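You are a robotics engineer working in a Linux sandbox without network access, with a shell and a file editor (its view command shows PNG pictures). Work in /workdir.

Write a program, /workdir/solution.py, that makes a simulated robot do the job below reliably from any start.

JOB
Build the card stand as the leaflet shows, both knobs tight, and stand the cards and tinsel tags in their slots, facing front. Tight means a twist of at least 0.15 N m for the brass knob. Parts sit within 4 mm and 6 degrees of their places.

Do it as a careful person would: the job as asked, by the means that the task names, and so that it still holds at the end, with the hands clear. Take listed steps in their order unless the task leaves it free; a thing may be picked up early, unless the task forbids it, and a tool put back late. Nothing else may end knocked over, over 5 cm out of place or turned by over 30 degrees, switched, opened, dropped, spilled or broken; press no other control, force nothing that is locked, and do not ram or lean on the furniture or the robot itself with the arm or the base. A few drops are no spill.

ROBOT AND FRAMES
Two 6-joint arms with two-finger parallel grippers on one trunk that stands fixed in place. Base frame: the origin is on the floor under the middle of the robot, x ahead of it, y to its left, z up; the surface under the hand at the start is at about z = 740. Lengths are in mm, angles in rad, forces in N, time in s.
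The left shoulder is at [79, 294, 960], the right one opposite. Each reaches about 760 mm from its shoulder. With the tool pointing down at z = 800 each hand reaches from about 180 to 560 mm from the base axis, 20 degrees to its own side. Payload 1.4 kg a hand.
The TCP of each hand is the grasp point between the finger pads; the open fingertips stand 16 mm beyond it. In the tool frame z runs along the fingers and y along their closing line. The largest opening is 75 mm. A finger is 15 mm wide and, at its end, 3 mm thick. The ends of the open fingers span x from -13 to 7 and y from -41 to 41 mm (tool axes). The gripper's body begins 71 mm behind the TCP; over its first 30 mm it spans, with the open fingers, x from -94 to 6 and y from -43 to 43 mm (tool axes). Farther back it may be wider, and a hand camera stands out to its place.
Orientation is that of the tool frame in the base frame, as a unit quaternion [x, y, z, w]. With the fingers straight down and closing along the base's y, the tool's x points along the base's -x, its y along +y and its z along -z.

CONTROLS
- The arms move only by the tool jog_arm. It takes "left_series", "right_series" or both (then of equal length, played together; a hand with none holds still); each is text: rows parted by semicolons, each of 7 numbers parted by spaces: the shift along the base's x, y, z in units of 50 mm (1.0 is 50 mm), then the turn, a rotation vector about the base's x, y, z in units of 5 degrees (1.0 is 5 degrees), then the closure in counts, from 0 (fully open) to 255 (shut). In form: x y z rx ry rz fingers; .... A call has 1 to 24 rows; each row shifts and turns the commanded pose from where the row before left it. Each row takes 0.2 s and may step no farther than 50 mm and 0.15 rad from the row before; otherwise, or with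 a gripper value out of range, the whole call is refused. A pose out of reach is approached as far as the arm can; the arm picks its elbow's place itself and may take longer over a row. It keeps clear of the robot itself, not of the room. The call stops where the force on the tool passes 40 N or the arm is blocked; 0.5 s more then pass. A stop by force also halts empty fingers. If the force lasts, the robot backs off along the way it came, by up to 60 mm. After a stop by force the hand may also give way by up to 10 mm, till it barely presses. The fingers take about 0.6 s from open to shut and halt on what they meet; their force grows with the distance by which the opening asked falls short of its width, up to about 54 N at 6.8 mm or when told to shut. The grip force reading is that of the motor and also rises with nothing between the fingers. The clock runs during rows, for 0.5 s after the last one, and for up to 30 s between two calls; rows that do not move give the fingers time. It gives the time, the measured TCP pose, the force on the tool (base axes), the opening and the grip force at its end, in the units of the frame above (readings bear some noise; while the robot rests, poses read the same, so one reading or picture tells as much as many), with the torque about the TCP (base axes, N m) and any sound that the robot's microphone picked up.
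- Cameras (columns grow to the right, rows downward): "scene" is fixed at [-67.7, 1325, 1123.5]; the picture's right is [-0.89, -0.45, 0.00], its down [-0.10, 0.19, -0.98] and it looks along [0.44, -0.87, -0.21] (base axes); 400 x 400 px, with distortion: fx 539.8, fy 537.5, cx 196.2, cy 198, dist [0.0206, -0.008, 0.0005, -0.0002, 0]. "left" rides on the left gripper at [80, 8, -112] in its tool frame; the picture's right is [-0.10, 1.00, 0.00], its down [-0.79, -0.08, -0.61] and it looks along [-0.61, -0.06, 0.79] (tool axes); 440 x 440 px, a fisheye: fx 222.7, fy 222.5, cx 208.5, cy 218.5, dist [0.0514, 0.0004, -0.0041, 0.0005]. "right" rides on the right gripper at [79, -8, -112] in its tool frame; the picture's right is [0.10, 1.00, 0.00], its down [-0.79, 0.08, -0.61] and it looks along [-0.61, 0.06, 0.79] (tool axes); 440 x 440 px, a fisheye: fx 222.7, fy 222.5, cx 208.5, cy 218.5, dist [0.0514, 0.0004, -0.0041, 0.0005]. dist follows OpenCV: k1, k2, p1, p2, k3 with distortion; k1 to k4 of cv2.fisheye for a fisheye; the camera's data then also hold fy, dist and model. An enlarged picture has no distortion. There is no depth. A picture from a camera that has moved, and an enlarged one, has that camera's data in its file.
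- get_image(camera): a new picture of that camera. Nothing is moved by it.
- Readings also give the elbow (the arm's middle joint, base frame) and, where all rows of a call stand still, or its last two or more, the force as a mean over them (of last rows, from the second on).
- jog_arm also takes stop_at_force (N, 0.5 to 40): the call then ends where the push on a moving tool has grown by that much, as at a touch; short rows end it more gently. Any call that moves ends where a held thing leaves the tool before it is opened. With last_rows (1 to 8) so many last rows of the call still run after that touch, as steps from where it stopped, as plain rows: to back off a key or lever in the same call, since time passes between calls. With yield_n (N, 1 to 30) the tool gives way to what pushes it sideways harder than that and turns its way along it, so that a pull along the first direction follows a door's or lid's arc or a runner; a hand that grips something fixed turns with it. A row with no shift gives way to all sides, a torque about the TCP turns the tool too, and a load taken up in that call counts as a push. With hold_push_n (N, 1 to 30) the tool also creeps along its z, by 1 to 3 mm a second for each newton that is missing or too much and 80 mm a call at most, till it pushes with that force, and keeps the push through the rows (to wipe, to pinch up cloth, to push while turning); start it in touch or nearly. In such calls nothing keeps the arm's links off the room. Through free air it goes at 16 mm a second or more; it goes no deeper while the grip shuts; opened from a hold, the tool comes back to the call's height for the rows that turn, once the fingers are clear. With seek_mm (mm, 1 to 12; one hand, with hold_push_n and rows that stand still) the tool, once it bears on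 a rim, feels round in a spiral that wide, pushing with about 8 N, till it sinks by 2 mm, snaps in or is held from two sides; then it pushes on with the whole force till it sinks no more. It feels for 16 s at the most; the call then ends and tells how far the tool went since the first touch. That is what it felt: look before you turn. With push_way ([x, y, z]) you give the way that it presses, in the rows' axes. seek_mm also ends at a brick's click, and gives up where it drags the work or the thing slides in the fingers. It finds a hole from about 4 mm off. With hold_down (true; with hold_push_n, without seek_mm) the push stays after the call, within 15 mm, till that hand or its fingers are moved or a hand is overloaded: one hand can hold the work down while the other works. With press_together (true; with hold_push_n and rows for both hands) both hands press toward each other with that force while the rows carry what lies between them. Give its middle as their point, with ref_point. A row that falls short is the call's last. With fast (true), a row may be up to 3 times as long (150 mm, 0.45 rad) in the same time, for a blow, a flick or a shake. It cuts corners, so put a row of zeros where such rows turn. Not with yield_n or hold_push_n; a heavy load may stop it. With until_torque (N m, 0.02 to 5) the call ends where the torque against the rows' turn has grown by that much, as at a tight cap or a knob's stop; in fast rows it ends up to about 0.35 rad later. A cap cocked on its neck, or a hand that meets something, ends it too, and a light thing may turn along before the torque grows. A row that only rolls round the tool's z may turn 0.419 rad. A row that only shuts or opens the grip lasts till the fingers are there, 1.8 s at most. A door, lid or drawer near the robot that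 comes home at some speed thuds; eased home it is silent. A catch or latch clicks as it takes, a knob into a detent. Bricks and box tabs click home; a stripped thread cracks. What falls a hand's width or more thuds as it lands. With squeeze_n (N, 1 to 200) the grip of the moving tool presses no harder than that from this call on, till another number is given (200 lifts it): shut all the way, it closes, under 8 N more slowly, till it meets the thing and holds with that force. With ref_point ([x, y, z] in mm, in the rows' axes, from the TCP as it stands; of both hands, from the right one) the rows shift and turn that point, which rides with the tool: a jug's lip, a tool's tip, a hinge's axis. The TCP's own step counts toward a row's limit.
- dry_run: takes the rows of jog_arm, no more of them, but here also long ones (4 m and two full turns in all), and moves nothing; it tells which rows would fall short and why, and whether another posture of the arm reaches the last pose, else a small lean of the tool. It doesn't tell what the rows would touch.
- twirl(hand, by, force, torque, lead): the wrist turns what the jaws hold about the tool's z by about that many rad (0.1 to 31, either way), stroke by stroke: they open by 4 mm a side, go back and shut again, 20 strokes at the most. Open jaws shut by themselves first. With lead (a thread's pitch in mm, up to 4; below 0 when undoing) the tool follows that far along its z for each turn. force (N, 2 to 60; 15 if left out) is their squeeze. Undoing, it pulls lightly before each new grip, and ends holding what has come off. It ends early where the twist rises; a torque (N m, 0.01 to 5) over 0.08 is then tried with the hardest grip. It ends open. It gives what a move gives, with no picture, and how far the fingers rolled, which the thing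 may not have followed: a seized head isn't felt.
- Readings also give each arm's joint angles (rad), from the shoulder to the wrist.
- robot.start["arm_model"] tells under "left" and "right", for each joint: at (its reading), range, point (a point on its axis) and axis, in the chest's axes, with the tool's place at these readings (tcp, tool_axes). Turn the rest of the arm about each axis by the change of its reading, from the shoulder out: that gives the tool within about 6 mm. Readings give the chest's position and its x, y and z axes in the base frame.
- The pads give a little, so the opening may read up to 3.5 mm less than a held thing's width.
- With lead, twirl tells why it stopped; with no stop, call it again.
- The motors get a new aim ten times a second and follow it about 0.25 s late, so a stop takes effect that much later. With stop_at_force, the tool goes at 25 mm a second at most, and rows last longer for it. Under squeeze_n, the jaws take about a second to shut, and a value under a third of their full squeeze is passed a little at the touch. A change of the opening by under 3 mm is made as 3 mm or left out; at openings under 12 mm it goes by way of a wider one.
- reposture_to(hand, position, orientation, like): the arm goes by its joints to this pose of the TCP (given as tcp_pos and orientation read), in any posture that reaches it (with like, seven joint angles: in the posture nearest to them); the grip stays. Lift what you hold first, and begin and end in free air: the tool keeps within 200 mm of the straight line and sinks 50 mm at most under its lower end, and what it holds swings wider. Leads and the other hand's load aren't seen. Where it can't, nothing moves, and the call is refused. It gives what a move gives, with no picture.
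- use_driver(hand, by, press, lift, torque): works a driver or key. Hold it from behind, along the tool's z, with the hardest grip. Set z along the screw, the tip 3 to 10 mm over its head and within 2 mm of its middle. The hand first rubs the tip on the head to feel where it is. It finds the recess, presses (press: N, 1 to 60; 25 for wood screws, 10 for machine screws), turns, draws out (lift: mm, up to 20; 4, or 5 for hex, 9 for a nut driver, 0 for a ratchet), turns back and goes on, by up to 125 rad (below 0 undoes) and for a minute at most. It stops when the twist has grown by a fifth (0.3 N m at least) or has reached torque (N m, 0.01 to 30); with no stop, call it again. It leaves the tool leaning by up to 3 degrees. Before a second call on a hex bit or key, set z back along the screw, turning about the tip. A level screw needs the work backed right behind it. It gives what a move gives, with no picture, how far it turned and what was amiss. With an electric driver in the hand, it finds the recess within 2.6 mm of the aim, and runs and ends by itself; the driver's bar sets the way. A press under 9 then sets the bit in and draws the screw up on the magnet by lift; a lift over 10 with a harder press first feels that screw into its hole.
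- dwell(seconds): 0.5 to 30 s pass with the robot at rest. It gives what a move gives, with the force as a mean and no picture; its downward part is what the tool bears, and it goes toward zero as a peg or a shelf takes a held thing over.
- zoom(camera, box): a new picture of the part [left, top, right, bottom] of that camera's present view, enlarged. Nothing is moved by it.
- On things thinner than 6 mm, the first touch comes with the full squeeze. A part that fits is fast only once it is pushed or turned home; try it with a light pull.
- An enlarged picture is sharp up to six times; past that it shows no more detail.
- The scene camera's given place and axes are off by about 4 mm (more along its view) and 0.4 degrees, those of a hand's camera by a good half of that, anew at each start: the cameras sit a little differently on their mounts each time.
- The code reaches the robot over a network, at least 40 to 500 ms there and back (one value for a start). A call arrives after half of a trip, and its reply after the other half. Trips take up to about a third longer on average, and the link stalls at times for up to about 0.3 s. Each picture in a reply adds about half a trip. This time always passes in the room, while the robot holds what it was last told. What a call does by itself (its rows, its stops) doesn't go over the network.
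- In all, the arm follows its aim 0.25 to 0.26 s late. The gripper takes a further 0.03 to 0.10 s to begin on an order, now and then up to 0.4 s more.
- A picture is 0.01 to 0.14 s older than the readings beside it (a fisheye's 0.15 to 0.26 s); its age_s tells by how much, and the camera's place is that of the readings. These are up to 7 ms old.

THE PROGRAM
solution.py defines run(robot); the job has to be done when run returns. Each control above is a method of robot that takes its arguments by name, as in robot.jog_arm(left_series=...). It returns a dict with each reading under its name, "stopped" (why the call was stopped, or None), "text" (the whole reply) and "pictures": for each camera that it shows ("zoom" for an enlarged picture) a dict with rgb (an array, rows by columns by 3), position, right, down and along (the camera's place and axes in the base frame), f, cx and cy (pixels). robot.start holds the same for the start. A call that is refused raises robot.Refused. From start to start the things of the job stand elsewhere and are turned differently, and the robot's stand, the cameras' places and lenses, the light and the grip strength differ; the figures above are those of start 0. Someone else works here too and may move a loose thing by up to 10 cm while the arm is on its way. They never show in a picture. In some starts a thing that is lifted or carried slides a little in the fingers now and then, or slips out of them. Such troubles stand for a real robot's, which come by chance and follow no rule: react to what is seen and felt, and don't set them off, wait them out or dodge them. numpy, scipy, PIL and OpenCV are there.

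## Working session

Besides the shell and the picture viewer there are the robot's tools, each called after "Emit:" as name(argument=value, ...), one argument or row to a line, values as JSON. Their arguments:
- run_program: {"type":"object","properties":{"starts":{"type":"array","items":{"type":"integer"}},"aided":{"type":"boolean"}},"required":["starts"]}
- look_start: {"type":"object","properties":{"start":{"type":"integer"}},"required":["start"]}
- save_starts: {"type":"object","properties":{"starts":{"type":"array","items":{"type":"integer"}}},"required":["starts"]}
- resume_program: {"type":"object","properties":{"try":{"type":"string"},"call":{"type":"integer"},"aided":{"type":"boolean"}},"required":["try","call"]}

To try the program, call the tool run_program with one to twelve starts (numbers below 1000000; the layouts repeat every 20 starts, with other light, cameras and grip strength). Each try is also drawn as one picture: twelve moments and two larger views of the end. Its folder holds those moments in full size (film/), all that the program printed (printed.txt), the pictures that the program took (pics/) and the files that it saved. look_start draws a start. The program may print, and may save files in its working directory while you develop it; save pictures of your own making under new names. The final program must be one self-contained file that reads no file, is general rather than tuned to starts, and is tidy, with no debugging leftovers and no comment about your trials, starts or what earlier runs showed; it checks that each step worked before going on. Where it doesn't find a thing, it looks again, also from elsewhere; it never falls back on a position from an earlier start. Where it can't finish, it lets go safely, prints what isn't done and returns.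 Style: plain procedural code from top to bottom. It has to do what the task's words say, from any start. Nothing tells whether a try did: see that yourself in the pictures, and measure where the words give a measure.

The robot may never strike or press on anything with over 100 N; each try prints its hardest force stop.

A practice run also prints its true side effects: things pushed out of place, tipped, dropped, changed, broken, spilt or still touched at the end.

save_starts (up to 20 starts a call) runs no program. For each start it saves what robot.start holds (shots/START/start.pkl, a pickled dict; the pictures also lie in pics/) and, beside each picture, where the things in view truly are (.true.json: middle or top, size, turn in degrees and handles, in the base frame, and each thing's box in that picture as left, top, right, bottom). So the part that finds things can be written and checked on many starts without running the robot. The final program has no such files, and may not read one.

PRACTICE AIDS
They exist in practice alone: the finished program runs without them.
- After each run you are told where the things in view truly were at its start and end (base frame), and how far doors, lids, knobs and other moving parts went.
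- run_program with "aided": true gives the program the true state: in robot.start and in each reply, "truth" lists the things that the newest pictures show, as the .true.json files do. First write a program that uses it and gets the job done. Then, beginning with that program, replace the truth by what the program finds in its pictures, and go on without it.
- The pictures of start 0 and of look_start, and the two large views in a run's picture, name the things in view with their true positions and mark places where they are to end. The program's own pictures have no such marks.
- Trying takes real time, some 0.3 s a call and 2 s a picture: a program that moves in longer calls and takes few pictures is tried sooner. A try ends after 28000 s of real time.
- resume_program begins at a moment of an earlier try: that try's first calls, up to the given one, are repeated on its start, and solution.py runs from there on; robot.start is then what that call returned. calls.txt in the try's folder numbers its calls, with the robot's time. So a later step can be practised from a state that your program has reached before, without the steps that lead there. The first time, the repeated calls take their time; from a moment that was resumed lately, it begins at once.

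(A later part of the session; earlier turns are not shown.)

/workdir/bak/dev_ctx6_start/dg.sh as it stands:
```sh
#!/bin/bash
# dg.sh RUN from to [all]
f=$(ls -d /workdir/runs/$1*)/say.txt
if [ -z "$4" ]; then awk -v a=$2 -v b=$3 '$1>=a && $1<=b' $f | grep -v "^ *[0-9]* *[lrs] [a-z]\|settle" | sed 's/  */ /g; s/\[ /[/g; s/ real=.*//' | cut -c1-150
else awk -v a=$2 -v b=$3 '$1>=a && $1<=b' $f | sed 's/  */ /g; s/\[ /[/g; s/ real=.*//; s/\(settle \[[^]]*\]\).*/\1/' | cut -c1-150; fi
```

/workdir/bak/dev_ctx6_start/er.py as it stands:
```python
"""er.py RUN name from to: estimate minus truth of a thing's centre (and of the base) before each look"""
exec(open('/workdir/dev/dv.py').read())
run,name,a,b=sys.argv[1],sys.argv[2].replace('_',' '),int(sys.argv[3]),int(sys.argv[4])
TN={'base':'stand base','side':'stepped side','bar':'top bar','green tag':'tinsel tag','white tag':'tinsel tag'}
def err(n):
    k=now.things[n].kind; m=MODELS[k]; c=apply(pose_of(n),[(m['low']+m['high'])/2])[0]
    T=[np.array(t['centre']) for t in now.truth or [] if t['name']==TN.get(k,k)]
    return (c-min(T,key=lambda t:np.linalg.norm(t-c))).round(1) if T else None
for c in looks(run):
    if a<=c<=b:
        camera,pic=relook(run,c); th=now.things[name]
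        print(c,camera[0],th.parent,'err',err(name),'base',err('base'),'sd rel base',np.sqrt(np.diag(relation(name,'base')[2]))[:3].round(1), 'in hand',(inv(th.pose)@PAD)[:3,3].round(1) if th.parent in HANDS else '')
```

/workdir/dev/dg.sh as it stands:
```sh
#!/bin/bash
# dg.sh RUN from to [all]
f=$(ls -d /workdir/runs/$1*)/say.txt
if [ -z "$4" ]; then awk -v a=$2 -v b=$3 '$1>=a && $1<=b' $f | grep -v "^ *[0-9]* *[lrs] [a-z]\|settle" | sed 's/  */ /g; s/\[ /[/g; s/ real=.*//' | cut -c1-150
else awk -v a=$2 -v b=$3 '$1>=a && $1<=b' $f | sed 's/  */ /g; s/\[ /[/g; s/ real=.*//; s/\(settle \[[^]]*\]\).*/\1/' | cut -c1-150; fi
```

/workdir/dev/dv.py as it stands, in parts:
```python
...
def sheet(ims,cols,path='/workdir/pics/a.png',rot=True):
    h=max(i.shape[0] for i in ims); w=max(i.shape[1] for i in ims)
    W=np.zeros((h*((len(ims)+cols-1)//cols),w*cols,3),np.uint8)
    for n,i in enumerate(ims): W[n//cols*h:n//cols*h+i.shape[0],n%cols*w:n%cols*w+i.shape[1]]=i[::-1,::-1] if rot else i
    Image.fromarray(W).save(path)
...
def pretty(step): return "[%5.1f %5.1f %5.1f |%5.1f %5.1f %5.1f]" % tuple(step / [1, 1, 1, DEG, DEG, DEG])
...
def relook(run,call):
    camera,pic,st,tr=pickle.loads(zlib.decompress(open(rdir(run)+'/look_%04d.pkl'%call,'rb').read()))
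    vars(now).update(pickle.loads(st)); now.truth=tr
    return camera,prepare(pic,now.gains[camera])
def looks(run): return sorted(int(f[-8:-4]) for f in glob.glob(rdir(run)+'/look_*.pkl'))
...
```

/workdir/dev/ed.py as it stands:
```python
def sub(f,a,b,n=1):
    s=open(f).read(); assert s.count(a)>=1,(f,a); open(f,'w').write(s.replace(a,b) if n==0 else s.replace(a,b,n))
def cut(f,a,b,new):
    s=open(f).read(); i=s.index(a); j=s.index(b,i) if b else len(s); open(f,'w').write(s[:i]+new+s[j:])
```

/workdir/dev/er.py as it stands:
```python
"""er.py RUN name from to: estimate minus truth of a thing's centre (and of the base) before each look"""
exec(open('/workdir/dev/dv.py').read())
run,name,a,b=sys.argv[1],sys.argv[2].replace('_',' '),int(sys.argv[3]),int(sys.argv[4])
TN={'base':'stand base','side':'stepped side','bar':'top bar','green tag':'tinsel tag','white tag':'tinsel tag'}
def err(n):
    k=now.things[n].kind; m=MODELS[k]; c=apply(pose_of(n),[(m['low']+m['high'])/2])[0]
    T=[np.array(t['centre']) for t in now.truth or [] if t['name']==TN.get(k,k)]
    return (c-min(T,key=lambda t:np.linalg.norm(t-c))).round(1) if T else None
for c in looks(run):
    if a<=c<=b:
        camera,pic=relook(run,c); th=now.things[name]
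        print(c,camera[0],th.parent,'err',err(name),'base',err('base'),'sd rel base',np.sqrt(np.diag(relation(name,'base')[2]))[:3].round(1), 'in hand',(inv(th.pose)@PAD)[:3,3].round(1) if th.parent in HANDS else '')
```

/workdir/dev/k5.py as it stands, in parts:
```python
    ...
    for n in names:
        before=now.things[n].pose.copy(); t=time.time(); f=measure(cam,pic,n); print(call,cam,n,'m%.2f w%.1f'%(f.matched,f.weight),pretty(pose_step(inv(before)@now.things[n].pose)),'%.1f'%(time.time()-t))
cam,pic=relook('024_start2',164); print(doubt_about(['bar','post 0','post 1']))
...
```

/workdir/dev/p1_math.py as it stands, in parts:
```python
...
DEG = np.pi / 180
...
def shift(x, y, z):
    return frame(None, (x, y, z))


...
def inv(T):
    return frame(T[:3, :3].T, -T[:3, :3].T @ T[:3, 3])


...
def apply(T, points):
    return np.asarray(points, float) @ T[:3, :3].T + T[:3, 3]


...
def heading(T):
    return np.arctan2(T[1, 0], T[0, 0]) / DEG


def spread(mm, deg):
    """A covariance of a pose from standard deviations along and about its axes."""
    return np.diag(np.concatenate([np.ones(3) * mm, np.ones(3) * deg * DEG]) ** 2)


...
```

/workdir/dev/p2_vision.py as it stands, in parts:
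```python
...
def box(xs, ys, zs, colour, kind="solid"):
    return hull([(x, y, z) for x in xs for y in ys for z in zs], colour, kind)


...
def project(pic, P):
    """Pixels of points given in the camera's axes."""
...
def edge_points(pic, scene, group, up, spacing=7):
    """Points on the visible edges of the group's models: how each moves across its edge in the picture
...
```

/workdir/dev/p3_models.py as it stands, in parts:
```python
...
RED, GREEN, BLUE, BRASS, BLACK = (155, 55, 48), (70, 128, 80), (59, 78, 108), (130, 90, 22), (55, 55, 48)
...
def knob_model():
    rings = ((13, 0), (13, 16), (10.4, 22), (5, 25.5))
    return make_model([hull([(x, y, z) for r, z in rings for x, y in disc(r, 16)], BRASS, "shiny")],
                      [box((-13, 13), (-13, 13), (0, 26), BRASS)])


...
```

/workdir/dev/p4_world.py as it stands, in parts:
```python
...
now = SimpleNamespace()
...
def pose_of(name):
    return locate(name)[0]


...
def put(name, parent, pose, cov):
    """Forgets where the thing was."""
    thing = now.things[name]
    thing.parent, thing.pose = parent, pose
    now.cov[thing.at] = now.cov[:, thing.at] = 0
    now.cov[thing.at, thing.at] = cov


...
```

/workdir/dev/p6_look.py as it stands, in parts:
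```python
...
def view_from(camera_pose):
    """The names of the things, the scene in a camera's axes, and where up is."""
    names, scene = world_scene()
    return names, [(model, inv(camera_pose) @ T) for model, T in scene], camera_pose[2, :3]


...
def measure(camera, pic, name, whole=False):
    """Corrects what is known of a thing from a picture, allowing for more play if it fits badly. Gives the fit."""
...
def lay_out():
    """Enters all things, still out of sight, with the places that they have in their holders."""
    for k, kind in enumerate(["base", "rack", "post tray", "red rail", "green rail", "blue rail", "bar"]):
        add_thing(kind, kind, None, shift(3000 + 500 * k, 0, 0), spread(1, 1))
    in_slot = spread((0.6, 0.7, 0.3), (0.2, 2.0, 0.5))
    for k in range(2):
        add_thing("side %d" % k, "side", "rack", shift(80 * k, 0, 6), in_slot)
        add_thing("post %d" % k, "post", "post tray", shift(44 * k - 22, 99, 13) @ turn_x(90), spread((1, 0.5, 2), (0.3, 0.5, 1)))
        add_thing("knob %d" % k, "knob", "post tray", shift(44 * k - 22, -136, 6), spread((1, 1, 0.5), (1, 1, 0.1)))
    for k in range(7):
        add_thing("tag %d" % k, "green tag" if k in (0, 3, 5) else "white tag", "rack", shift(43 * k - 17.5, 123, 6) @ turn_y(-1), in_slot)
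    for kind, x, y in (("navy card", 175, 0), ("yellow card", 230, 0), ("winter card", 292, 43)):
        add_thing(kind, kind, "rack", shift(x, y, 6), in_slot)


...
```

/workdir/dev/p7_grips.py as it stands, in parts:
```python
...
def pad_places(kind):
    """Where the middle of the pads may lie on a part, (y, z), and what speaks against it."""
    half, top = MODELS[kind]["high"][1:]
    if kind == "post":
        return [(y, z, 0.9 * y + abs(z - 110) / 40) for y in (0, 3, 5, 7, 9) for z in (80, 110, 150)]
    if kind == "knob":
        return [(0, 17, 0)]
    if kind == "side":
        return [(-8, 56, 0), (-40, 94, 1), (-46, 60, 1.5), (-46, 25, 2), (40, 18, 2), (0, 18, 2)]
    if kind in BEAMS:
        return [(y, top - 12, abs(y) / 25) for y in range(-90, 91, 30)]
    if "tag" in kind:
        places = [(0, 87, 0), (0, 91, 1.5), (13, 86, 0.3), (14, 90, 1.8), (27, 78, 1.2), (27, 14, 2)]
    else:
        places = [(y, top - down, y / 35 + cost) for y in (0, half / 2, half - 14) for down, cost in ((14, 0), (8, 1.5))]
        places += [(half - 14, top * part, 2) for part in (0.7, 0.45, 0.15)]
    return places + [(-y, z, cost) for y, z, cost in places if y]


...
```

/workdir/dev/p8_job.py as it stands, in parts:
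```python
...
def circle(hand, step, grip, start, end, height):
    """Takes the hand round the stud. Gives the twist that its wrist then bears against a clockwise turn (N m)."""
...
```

Emit:
run_program(
  starts=[2,5,8],
  aided=true,
)

```text
start 2: the program ran to its end; ended at 922 s after 427 calls; force stops 0; side effects: share knob0 is still touched; share knob0 does not stay where it was left; picture: runs/025_start2/film.png
truly, at the start (base frame, mm): stand base middle [552.0, -75.0, 768.0], turned -93.0 degrees; stepped side middle [393.0, -438.0, 804.0], turned -90.0 degrees; stepped side middle [473.0, -438.0, 804.0], turned -90.0 degrees; red rail middle [520.0, 253.0, 770.0], turned 11.0 degrees; green rail middle [492.0, 442.0, 759.0], turned 159.0 degrees; blue rail middle [530.0, 202.0, 770.0], turned 11.0 degrees; post middle [357.0, 4.0, 753.0], turned 95.0 degrees; post middle [401.0, 8.0, 753.0], turned 95.0 degrees; top bar middle [510.0, 304.0, 767.0], turned 11.0 degrees; tinsel tag middle [414.0, -315.0, 795.0], turned -90.0 degrees; tinsel tag middle [456.0, -315.0, 795.0], turned -90.0 degrees; tinsel tag middle [542.0, -315.0, 795.0], turned -90.0 degrees; tinsel tag middle [628.0, -315.0, 795.0], turned -90.0 degrees; tinsel tag middle [370.0, -315.0, 795.0], turned -90.0 degrees; tinsel tag middle [500.0, -315.0, 795.0], turned -90.0 degrees; tinsel tag middle [585.0, -315.0, 795.0], turned -90.0 degrees
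truly, at the end (base frame, mm): stand base middle [637.0, -47.0, 768.0], turned -62.0 degrees; stepped side middle [565.0, 48.0, 806.0], turned 28.0 degrees; stepped side middle [678.0, -159.0, 806.0], turned 28.0 degrees; red rail middle [586.0, -75.0, 787.0], turned -61.0 degrees; green rail middle [621.0, -56.0, 825.0], turned 119.0 degrees; blue rail middle [657.0, -37.0, 863.0], turned -61.0 degrees; post middle [629.0, 115.0, 874.0], turned -62.0 degrees; post middle [766.0, -147.0, 865.0], turned -151.0 degrees; top bar middle [701.0, -16.0, 951.0], turned -63.0 degrees; tinsel tag middle [413.0, -315.0, 795.0], turned -90.0 degrees; tinsel tag middle [456.0, -315.0, 795.0], turned -90.0 degrees; tinsel tag middle [542.0, -315.0, 795.0], turned -90.0 degrees; tinsel tag middle [628.0, -315.0, 795.0], turned -90.0 degrees; tinsel tag middle [370.0, -315.0, 795.0], turned -90.0 degrees; tinsel tag middle [499.0, -315.0, 795.0], turned -90.0 degrees; tinsel tag middle [585.0, -315.0, 795.0], turned -90.0 degrees
knob 0: stopped in row 10 (left hand): the held thing left the tool; the commanded pose is now the measured one
knob 0: a pose is out of reach
knob 0: stopped in row 21 (left hand): the held thing left the tool; the commanded pose is now the measured one
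knob 0: stopped in row 1 (left hand): the held thing left the tool; the commanded pose is now the measured one
Traceback (most recent call last):
  File "solution.py", line 2105, in run
    experiment()
    ~~~~~~~~~~^^
  File "solution.py", line 2123, in experiment
    for st in steps[:10]: assert try_to(do_step, st.name, st)
                                 ~~~~~~^^^^^^^^^^^^^^^^^^^^^^
AssertionError

start 5: the program ran to its end; ended at 973 s after 371 calls; force stops 0; side effects: share post0 is still touched; picture: runs/025_start5/film.png
truly, at the start (base frame, mm): stand base middle [424.0, 97.0, 768.0], turned -89.0 degrees; stepped side middle [232.0, -286.0, 804.0], turned -91.0 degrees; stepped side middle [312.0, -288.0, 804.0], turned -91.0 degrees; red rail middle [364.0, 405.0, 770.0], turned 2.0 degrees; green rail middle [360.0, 509.0, 770.0], turned 2.0 degrees; blue rail middle [366.0, 353.0, 770.0], turned 2.0 degrees; post middle [233.0, 131.0, 753.0], turned 84.0 degrees; post middle [277.0, 126.0, 753.0], turned 84.0 degrees; top bar middle [362.0, 457.0, 767.0], turned 2.0 degrees; tinsel tag middle [254.0, -164.0, 795.0], turned -91.0 degrees; tinsel tag middle [297.0, -164.0, 795.0], turned -91.0 degrees; tinsel tag middle [383.0, -166.0, 795.0], turned -91.0 degrees; tinsel tag middle [469.0, -167.0, 795.0], turned -91.0 degrees; tinsel tag middle [211.0, -163.0, 795.0], turned -91.0 degrees; tinsel tag middle [340.0, -165.0, 795.0], turned -91.0 degrees; tinsel tag middle [426.0, -166.0, 795.0], turned -91.0 degrees
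truly, at the end (base frame, mm): stand base middle [424.0, 97.0, 768.0], turned -89.0 degrees; stepped side middle [404.0, 215.0, 806.0], turned 1.0 degrees; stepped side middle [409.0, -21.0, 806.0], turned 1.0 degrees; red rail middle [366.0, 96.0, 787.0], turned -89.0 degrees; green rail middle [406.0, 97.0, 825.0], turned -89.0 degrees; blue rail middle [446.0, 97.0, 863.0], turned -89.0 degrees; post middle [483.0, 245.0, 904.0], turned 5.0 degrees; post middle [277.0, 126.0, 753.0], turned 97.0 degrees; top bar middle [362.0, 457.0, 767.0], turned 2.0 degrees; tinsel tag middle [254.0, -164.0, 795.0], turned -91.0 degrees; tinsel tag middle [297.0, -164.0, 795.0], turned -91.0 degrees; tinsel tag middle [383.0, -166.0, 795.0], turned -91.0 degrees; tinsel tag middle [469.0, -167.0, 795.0], turned -91.0 degrees; tinsel tag middle [211.0, -163.0, 795.0], turned -91.0 degrees; tinsel tag middle [340.0, -165.0, 795.0], turned -91.0 degrees; tinsel tag middle [426.0, -166.0, 795.0], turned -91.0 degrees
post 0: the post 0 does not go in
post 0: the post 0 does not go in
post 0: the post 0 does not go in
post 0: the post 0 does not go in
Traceback (most recent call last):
  File "solution.py", line 2105, in run
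    experiment()
    ~~~~~~~~~~^^
  File "solution.py", line 2123, in experiment
    for st in steps[:10]: assert try_to(do_step, st.name, st)
                                 ~~~~~~^^^^^^^^^^^^^^^^^^^^^^
AssertionError

start 8: the program ran to its end; ended at 762 s after 357 calls; force stops 0; side effects: none; picture: runs/025_start8/film.png
truly, at the start (base frame, mm): stand base middle [506.0, 44.0, 768.0], turned -97.0 degrees; stepped side middle [354.0, -331.0, 804.0], turned -92.0 degrees; stepped side middle [434.0, -333.0, 804.0], turned -92.0 degrees; red rail middle [460.0, 348.0, 770.0], turned -5.0 degrees; green rail middle [505.0, 513.0, 751.0], turned 169.0 degrees; blue rail middle [455.0, 297.0, 770.0], turned -5.0 degrees; post middle [304.0, 104.0, 753.0], turned 85.0 degrees; post middle [347.0, 101.0, 753.0], turned 85.0 degrees; top bar middle [464.0, 400.0, 767.0], turned -5.0 degrees; tinsel tag middle [378.0, -208.0, 795.0], turned -92.0 degrees; tinsel tag middle [420.0, -210.0, 795.0], turned -92.0 degrees; tinsel tag middle [506.0, -212.0, 795.0], turned -92.0 degrees; tinsel tag middle [592.0, -214.0, 795.0], turned -92.0 degrees; tinsel tag middle [334.0, -207.0, 795.0], turned -92.0 degrees; tinsel tag middle [464.0, -211.0, 795.0], turned -92.0 degrees; tinsel tag middle [549.0, -213.0, 795.0], turned -92.0 degrees
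truly, at the end (base frame, mm): stand base middle [477.0, 42.0, 768.0], turned -90.0 degrees; stepped side middle [460.0, 160.0, 806.0], turned 0.0 degrees; stepped side middle [458.0, -76.0, 806.0], turned 0.0 degrees; red rail middle [419.0, 42.0, 787.0], turned -90.0 degrees; green rail middle [459.0, 42.0, 825.0], turned -90.0 degrees; blue rail middle [498.0, 42.0, 863.0], turned -90.0 degrees; post middle [545.0, 189.0, 865.0], turned -90.0 degrees; post middle [542.0, -107.0, 865.0], turned 0.0 degrees; top bar middle [542.0, 41.0, 946.0], turned -91.0 degrees; tinsel tag middle [378.0, -208.0, 795.0], turned -92.0 degrees; tinsel tag middle [420.0, -210.0, 795.0], turned -92.0 degrees; tinsel tag middle [506.0, -212.0, 795.0], turned -92.0 degrees; tinsel tag middle [592.0, -214.0, 795.0], turned -92.0 degrees; tinsel tag middle [334.0, -207.0, 795.0], turned -92.0 degrees; tinsel tag middle [464.0, -211.0, 795.0], turned -92.0 degrees; tinsel tag middle [549.0, -213.0, 795.0], turned -92.0 degrees
**k)
  File "solution.py", line 1972, in do_step
    (screw_on if now.things[name].kind == "knob" else insert)(hand, step)
    ~~~~~~~~~~~~~~~~~~~~~~~~~~~~~~~~~~~~~~~~~~~~~~~~~~~~~~~~~^^^^^^^^^^^^
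  File "solution.py", line 1931, in screw_on
    raise SystemError("knob lost")
SystemError: knob lost
```

```bash
cd /workdir/dev && sed -i 's/^for st in//' /dev/null; f=../runs/025_start2/say.txt; n=$(grep -m1 "do_step knob" $f | awk '{print $1}'); ./dg.sh 025_start2 $n $((n+75)) | head -50; echo; f=../runs/025_start8/say.txt; n=$(grep -m1 "do_step knob" $f | awk '{print $1}'); ./dg.sh 025_start8 $n 999 | head -22
```

```text
 345 seated? bar [-0.9 0.9 0.5 | -0.3 -1.0 0.0] [1.3 -0.2]
 345 == do_step knob 0 t=744
 348 close_on left knob 0 pad [0. 0. 17.] z [0. -0.7 -0.7]
 358 doubt 1.4480975209885725
 359 doubt 1.0124859613128794
 360 doubt 1.0094304134611272
 368 glide [-1.4 -0.3 7.4 | -0.2 0.1 -0.2] [7.4 7.3] [3.6, -2.1, 2.1]
 370 range 15 -85 [0.7 0.1 -0.7] [-0.6 -0.5 7.7 | -0.0 -1.2 -0.0]
 370 == on stud t=795
 371 circle -85 [-0.9 0.4 7.3] ang -84.3 [-0.5 2.6 -3.9 0.2 -0.1 -0.1] [-0.11, -0.01, 0.09] [-4.5, 0.4, -1.5] 24.1 
 373 first [0.6 -5.6 4.0 | 0.6 -0.3 -83.9]
 375 circle 15 [1.2 2.9 19.4] ang 14.5 [0.6 1.3 0.7 -0. -0. 0.1] [-0.04, -0.02, -0.06] [-6.3, 3.9, -3.0] 42.0 
 376 knob at [0.5 3.7 4.3] []
 380 circle -85 [2.2 -1.8 9.5] ang -84.8 [-0.3 1.2 -1.1 0.1 0. -0.1] [-0.03, -0.02, 0.08] [-2.9, -0.9, 0.1] 24.4 
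 380 stroke 0 twist 0.09
 382 circle 15 [2.8 -2.6 10.3] ang 14.5 [0.1 0.4 0.7 0.1 0. 0.1] [-0.04, 0.0, -0.05] [-6.2, 4.9, -3.6] 42.3 
 385 circle -85 [1.7 -1.1 7.6] ang -84.4 [-0.3 -0.3 1.9 -0. -0. -0.1] [0.0, 0.04, 0.08] [1.1, -1.2, -0.6] 24.1 
 385 stroke 1 twist 0.10
 387 circle 15 [2.9 -2.5 12. ] ang 14.3 [0.1 1.1 -0.2 0.1 0. 0.1] [-0.04, -0.02, -0.03] [-1.3, 1.6, -1.7] 42.3 
 390 circle -85 [2. -0.1 6.7] ang -84.4 [-0.2 0.6 -0.6 0.1 -0. -0.1] [-0.03, -0.05, 0.08] [-7.7, 0.3, -0.1] 24.1 
 390 stroke 2 twist 0.10
 392 circle 15 [2.3 -1.7 10.9] ang 14.7 [0.4 1.1 -0.3 0.1 0. 0.1] [-0.05, -0.04, -0.09] [-1.8, 2.6, -1.0] 42.3 
 393 knob at [0.8 5.2 3.3] []
 396 circle -85 [1.3 -0.2 3.6] ang -84.2 [-0.6 0.8 -1. 0.1 -0.1 -0.1] [-0.02, -0.07, 0.08] [-4.8, -0.7, -0.7] 24.4 
 396 stroke 3 twist 0.12
 398 circle 15 [1.3 -2.5 10.9] ang 14.4 [0.1 0.7 0.9 0. 0. 0. ] [0.0, -0.02, -0.05] [-7.3, 6.3, -3.3] 42.3 
 402 circle -85 [0. -0.4 5.8] ang -84.2 [-0.3 1.6 -2.4 0.1 -0. -0.1] [-0.07, -0.03, 0.07] [-8.0, 0.1, -0.5] 24.4 
 402 stroke 4 twist 0.13
 404 circle 15 [3. -1.3 8.2] ang 14.8 [0.4 0.8 -0.5 0.1 0. 0. ] [-0.03, -0.04, -0.06] [-6.5, 3.3, -3.0] 42.3 
 408 STOPPED stopped in row 10 (left hand): the held thing left the tool; the commanded pose is now the measured one
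 408 TROUBLE knob 0 stopped in row 10 (left hand): the held thing left the tool; the commanded pose is now the measured one
 408 refind knob 0
 410 == do_step knob 0 t=886
 410 seated? knob 0 [0.1 0.1 4.5 | -7.5 2.6 -1.0] [6.2 2.8]
 412 close_on left knob 0 pad [0. 0. 17.] z [0. -1. 0.]

 312 seated? bar [-0.6 -0.4 -1.1 | 0.2 -0.5 -0.3] [-1.7 -0.5]
 312 == do_step knob 0 t=665
 315 close_on left knob 0 pad [0. 0. 17.] z [0. -0.5 -0.9]
 323 doubt 0.88309468733573
 324 doubt 0.8275974228474671
 325 doubt 0.804573776201408
 332 glide [2.0 -0.8 8.7 | -0.2 -0.8 0.1] [8.7 8.7] [4.7, -1.0, 2.9]
 334 range 15 -65 [0.4 0.1 -0.9] [6.0 -0.2 8.7 | 0.5 -6.3 0.1]
 334 == on stud t=710
 335 circle -65 [4.6 2.9 10.2] ang -64.2 [0.2 0.2 0.9 0. -0.1 -0. ] [0.04, -0.05, 0.07] [-8.1, 0.0, -4.1] 23.9 
 337 first [6.7 -0.4 7.1 | 3.9 5.7 -64.3]
 339 circle 15 [4.7 -0.6 17.6] ang 14.5 [0.5 2.5 -2.2 0.2 0. 0.1] [-0.01, -0.01, -0.06] [-1.3, 1.0, -0.8] 41.9 
 340 knob at [-0.5 -0.2 6.4] []
 343 circle -65 [4.9 1.7 13. ] ang -64.4 [0. -1.2 4.2 -0.1 -0.1 -0. ] [0.0, 0.0, 0.03] [0.2, -1.1, 0.6] 0.3 
 343 stroke 0 twist 0.04
 345 circle 15 [2.8 -2. 11.1] ang 14.8 [0.2 0.3 1. 0. 0. 0. ] [-0.03, -0.05, -0.04] [-7.5, 2.3, -3.8] 42.2 
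 348 circle -65 [4.7 2. 12.8] ang -64.3 [0. -0.3 2.5 -0. -0.1 -0. ] [0.04, 0.01, 0.05] [0.1, -0.7, 1.1] 0.0 
 348 stroke 1 twist 0.04
 350 circle 15 [3.6 -2.4 12.4] ang 14.5 [-0.1 -0.7 2.7 -0. 0. 0.1] [-0.06, -0.05, -0.05] [-6.2, 2.9, -1.9] 41.9 
 354 circle -65 [4.6 2.4 11.9] ang -64.3 [0. -1.1 3.8 -0.1 -0.1 -0.1] [0.03, -0.05, 0.04] [-8.0, 1.2, -4.2] 0.0 
 354 stroke 2 twist 0.05
 356 circle 15 [5.3 -1. 12.6] ang 14.9 [0.2 -0.3 2.1 0. 0. 0. ] [-0.05, 0.01, -0.06] [-1.2, 0.8, -1.7] 41.9 sed: couldn't edit /dev/null: not a regular file
```

```bash
cd /workdir/dev && cat crop.py | head -30; python3 - <<'E'
from dv import *
ims=[]
for run,calls in (('025_start2',(367,370,373,376,393,410)),('025_start8',(330,331,334,337,340,357))):
    L=looks(run)
    for c in calls:
        c=min(L,key=lambda x:abs(x-c)); cam,pic=relook(run,c)
        P=apply(inv(pose_of(cam+' camera'))@pose_of('post 0'),np.array([[0,0,198.]])); uv=project(pic,P)[0]; r=pic['f']*32/np.linalg.norm(P)
        M=np.array([[90/r,0,90-uv[0]*90/r],[0,90/r,90-uv[1]*90/r]])
        im=cv2.warpAffine(pic['rgb'],M,(180,180),flags=cv2.INTER_CUBIC)[::-1,::-1].copy()
        im=np.clip(255*(im/255.)**0.7,0,255).astype(np.uint8)
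        cv2.putText(im,'%d%s'%(c,cam[0]),(2,12),0,0.45,(255,255,0)); ims.append(im)
sheet(ims,6,rot=False)
E
```

```text
"""crop.py RUN half k call:thing:x,y,z:names ... ; raw crop + wire overlay round a point of a thing"""
exec(open('/workdir/dev/dv.py').read())
run,half,k=sys.argv[1],int(sys.argv[2]),float(sys.argv[3]); ims=[];raw=[]
for a in sys.argv[4:]:
    c,thing,p,names=a.replace('_',' ').split(':'); c=min(looks(run),key=lambda j:abs(j-int(c)+.1)); camera,pic=relook(run,c); names=[n for n in names.split(',') if n]
    for n in names: measure(camera,pic,n)
    uv=project(pic,apply(inv(pose_of(camera+' camera'))@pose_of(thing),[[float(v) for v in p.split(',')]]))[0]
    uv=np.clip(uv,half,439-half); u,v=((439-uv)*k).astype(int); h=int(half*k)
    for L,nm in ((ims,names),(raw,[])):
        im=drawn(camera,pic,nm,k)[v-h:v+h,u-h:u+h]; im=np.clip(im*1.35,0,255).astype(np.uint8); cv2.putText(im,str(c)+camera[0],(4,16),0,.55,(255,255,0),1); L.append(im)
sheet(raw+ims,len(ims) if len(ims)>1 else 2,rot=False)
```

View /workdir/pics/a.png

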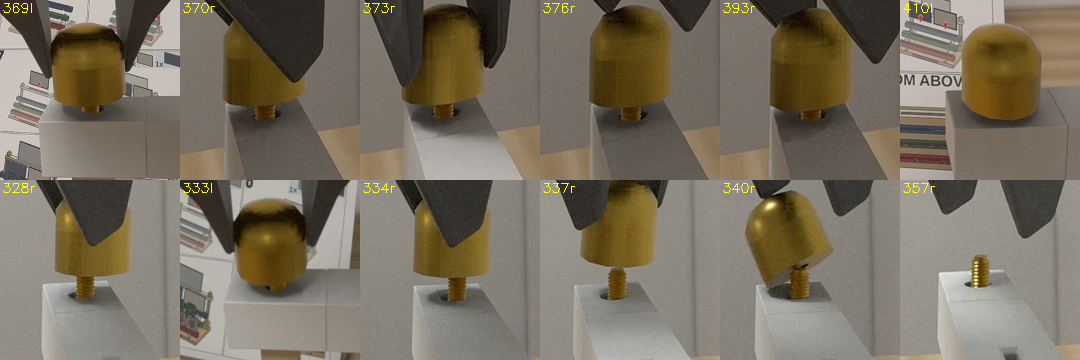

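```bash
cd /workdir/dev && python3 - <<'E'
from dv import *
ims=[]
for run,c,z in (('025_start2',376,4),('025_start2',393,3),('025_start2',369,4.3)):
    cam,pic=relook(run,c)
    for n in ('bar','post 0'): measure(cam,pic,n)
    put('knob 0','bar',shift(0,148*np.sign((inv(pose_of('bar'))@pose_of('post 0'))[1,3]),20+z),spread(.01,.01))
    C=inv(pose_of(cam+' camera'))@pose_of('knob 0'); P=apply(C,np.array([[0,0,10.]])); uv=project(pic,P)[0]; r=pic['f']*24/np.linalg.norm(P); h=180
    M=np.array([[h/r,0,h-uv[0]*h/r],[0,h/r,h-uv[1]*h/r]])
    im=cv2.warpAffine(pic['rgb'],M,(2*h,2*h),flags=cv2.INTER_CUBIC); im=np.clip(255*(im/255.)**0.7,0,255).astype(np.uint8)
    for n in ('knob 0','bar'):
        names,scene,up=view_from(pose_of(cam+' camera')); f=edge_points(pic,scene,[names.index(n)],up,3)
        for p in f['uv']: cv2.circle(im,tuple(np.round((M@[*p,1])*8).astype(int)),9,(0,255,255),-1,cv2.LINE_AA,3)
    ims.append(im[::-1,::-1].copy()); print(c,inv(C)[:3,3])
sheet(ims,3,rot=False)
E
f=../runs/025_start5/say.txt; n=$(grep -m1 "do_step post" $f | awk '{print $1}'); ./dg.sh 025_start5 $n $((n+62)) | cut -c1-90; python3 er.py 025_start5 "post 0" $n $((n+62)) | cut -c1-130 | sed 's/sd rel base[^i]*//' | awk 'NR%2'
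```

```text
376 [ -32.2  -270.4    75.65]
393 [ -32.84 -267.6    79.15]
369 [-139.94  -20.18   52.69]
 149 seated? blue rail [-0.3 -0.3 0.0 | 0.1 0.6 -0.0] [-0.2 0.2]
 149 == do_step post 0 t=363
 152 close_on right post 0 pad [0. 7. 110.] z [0. -1. -0.]
 158 hand_over right
 162 slid post 0
 163 close_on left post 0 pad [0. 0. 150.] z [0. -0.3 -1. ]
 168 == insert left post 0 t=416
 172 doubt 1.1047616159524458
 173 doubt 0.7121674369383403
 173 doubt 0.7121674369383403
 180 glide [0.6 0.8 29.8 | 0.2 -0.3 -0.2] [29.8 29.9] [2.1, 0.6, 3.5]
 184 glide [-1.0 0.0 29.7 | 0.0 -0.1 -0.2] [29.7 29.7] [1.8, 0.5, 6.0]
 192 glide [1.5 0.3 30.7 | 0.2 -0.4 -0.0] [30.7 30.7] [4.0, -0.1, 6.7]
 197 glide [1.6 1.1 30.4 | 0.2 -0.3 0.0] [30.3 30.4] [-0.7, 0.3, 3.8]
 204 glide [1.4 -1.3 30.4 | -0.1 -0.6 -0.0] [30.4 30.4] [-1.0, 0.5, 3.0]
 209 glide [3.3 -1.2 30.3 | -0.1 -0.3 -0.0] [30.3 30.2] [3.0, -0.2, 4.6]
149 r post tray err [-2.6 -4.3  0.1] base [-2.2 -2.1 -0.1] in hand 
162 r right err [ 0.2 -4.2  0.8] base [-2.2 -2.1 -0.1] in hand [ -0.    7.4 110.1]
171 l left err [-0.2 -1.2 -1.9] base [-2.2 -2.1 -0.1] in hand [  0.2   0.  151. ]
173 r left err [-0.5 -2.3 -1.5] base [-2.3 -2.1 -0.1] in hand [  0.5  -0.  150.8]
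176 r left err [-1.9 -3.3 -0.8] base [-2.1 -2.3 -0.1] in hand [  1.3  -0.  150.2]
188 r left err [-1.9 -3.8 -0.9] base [-2.  -2.5 -0.1] in hand [  1.6  -0.  149.8]
201 r left err [-1.9 -3.1 -0.5] base [-5.8 -0.3 -0.1] in hand [  1.9  -0.  149.6]
```

View /workdir/pics/a.png

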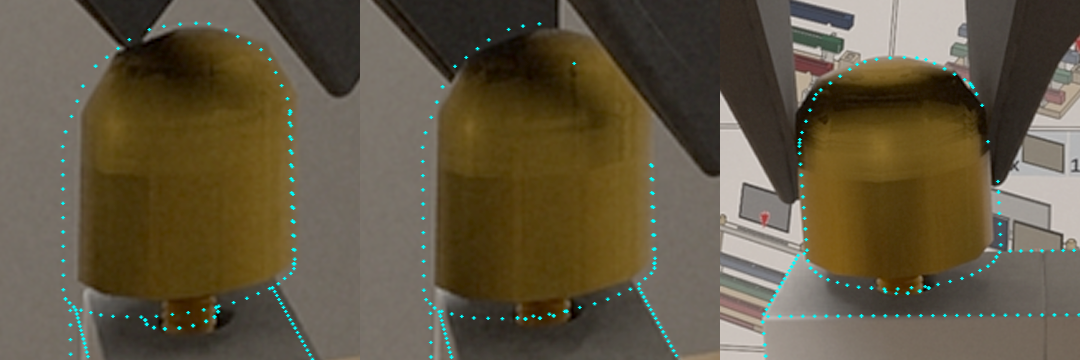

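```bash
cd /workdir/dev && python3 - <<'E'
from ed import *
sub('p3_models.py','rings = ((13, 0), (13, 16), (10.4, 22), (5, 25.5))','rings = ((12.4, 0), (12.4, 16), (10.2, 20.3), (5.3, 23.3))')
sub('p3_models.py','[box((-13, 13), (-13, 13), (0, 26), BRASS)]','[box((-12.5, 12.5), (-12.5, 12.5), (0, 24), BRASS)]')
sub('p6_look.py','shift(44 * k - 22, -136, 6)','shift(44 * k - 22, -136, 8)')
sub('p7_grips.py','return [(0, 17, 0)]','return [(0, 14.5, 0)]')
E
cat > near.py <<'E'
"""near.py RUN radius cols call:thing:x,y,z:names ... : enlarged crops round a point, with model outlines after measuring"""
from dv import *
ims=[]; run,R,cols=sys.argv[1],float(sys.argv[2]),int(sys.argv[3]); h=min(170,540//cols)
for a in sys.argv[4:]:
    c,thing,p,names=a.replace('_',' ').split(':'); c=min(looks(run),key=lambda j:abs(j-int(c)+.1)); cam,pic=relook(run,c); names=[n for n in names.split(',') if n]
    for n in names:
        f=measure(cam,pic,n); print(c,cam[0],n,'m%.2f w%.1f'%(f.matched,f.weight),pretty(f.step))
    P=apply(inv(pose_of(cam+' camera'))@pose_of(thing),np.array([[float(v) for v in p.split(',')]])); uv=project(pic,P)[0]; r=pic['f']*R/np.linalg.norm(P)
    M=np.array([[h/r,0,h-uv[0]*h/r],[0,h/r,h-uv[1]*h/r]])
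    im=cv2.warpAffine(pic['rgb'],M,(2*h,2*h),flags=cv2.INTER_CUBIC); im=np.clip(255*(im/255.)**0.7,0,255).astype(np.uint8)
    for n in names:
        nm,scene,up=view_from(pose_of(cam+' camera')); f=edge_points(pic,scene,[nm.index(n)],up,5)
        for p in (f['uv'] if f else []): cv2.circle(im,tuple(np.round((M@[*p,1])*8).astype(int)),7,(0,255,255),-1,cv2.LINE_AA,3)
    im=im[::-1,::-1].copy() if cam!='scene' else im
    cv2.putText(im,'%d%s'%(c,cam[0]),(2,12),0,0.45,(255,255,0)); ims.append(im)
sheet(ims,cols,rot=False)
E
python3 near.py 025_start5 35 4 175:post_0:0,0,0:base,post_0 176:post_0:0,0,0:base,post_0 188:post_0:0,0,0:base,post_0 201:post_0:0,0,0:base,post_0; python3 - <<'E'
from dv import *
for c in (162,171,176,188,201,260,360):
    c=min(looks('025_start5'),key=lambda j:abs(j-c)); cam,pic=relook('025_start5',c); t=now.things['post 0']
    T=now.truth; 
    print(c,t.parent,'closing axis in post',inv(t.pose)[:3,1].round(3),'est yaw %.1f'%heading(pose_of('post 0')),'base %.1f'%heading(pose_of('base')),[(x['yaw'],x['tilt']) for x in T if x['name']=='post'], now.reply['left_width'], now.arms['left'].error[:6]/DEG)
E
```

```text
175 l base m0.74 w5.3 [  0.2  -1.9   0.6 | -0.1  -0.0  -0.0]
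175 l post 0 m0.81 w11.0 [ -0.2  -0.1   0.3 |  0.0  -0.1   0.0]
176 r base m0.54 w26.6 [  0.1   0.2   0.2 |  0.0  -0.0  -0.0]
176 r post 0 m0.86 w7.3 [ -0.3   0.2   0.7 |  0.0   0.0  -0.1]
188 r base m0.66 w27.1 [ -4.0   2.8   0.0 | -0.0  -0.0  -1.6]
188 r post 0 m0.80 w7.2 [  0.4   0.1   1.2 |  0.0  -0.3  -0.1]
201 r base m0.62 w28.9 [ -0.8   0.5  -0.0 | -0.0  -0.0  -0.3]
201 r post 0 m0.77 w7.7 [ -0.1   0.1   0.6 |  0.0   0.0  -0.1]
162 right closing axis in post [-1.  0. -0.] est yaw 24.5 base 1.2 [(19.0, 90), (97.0, 90)] 33.7 [0.16 0.14 0.47 0.02 0.9  2.05]
171 left closing axis in post [ 0.  1. -0.] est yaw 1.4 base 1.1 [(1.0, 1), (97.0, 90)] 12.9 [0.14 0.2  0.45 0.03 0.94 2.03]
176 left closing axis in post [-0.  1. -0.] est yaw 1.3 base 1.1 [(2.0, 0), (97.0, 90)] 12.9 [0.17 0.13 0.43 0.06 0.89 2.  ]
188 left closing axis in post [-0.01  1.   -0.  ] est yaw 0.9 base 1.0 [(1.0, 0), (97.0, 90)] 12.9 [0.18 0.13 0.41 0.08 0.9  1.97]
201 left closing axis in post [-0.01  1.   -0.  ] est yaw -0.7 base -0.5 [(0.0, 0), (97.0, 90)] 12.9 [0.19 0.14 0.4  0.08 0.91 1.95]
256 left closing axis in post [-0.08  1.   -0.  ] est yaw 0.9 base -0.2 [(5.0, 0), (97.0, 90)] 12.9 [0.2  0.13 0.37 0.07 0.91 1.89]
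357 left closing axis in post [-0.05  1.    0.  ] est yaw 0.5 base 0.3 [(4.0, 0), (97.0, 90)] 12.9 [0.2  0.1  0.41 0.06 0.85 1.89]
```

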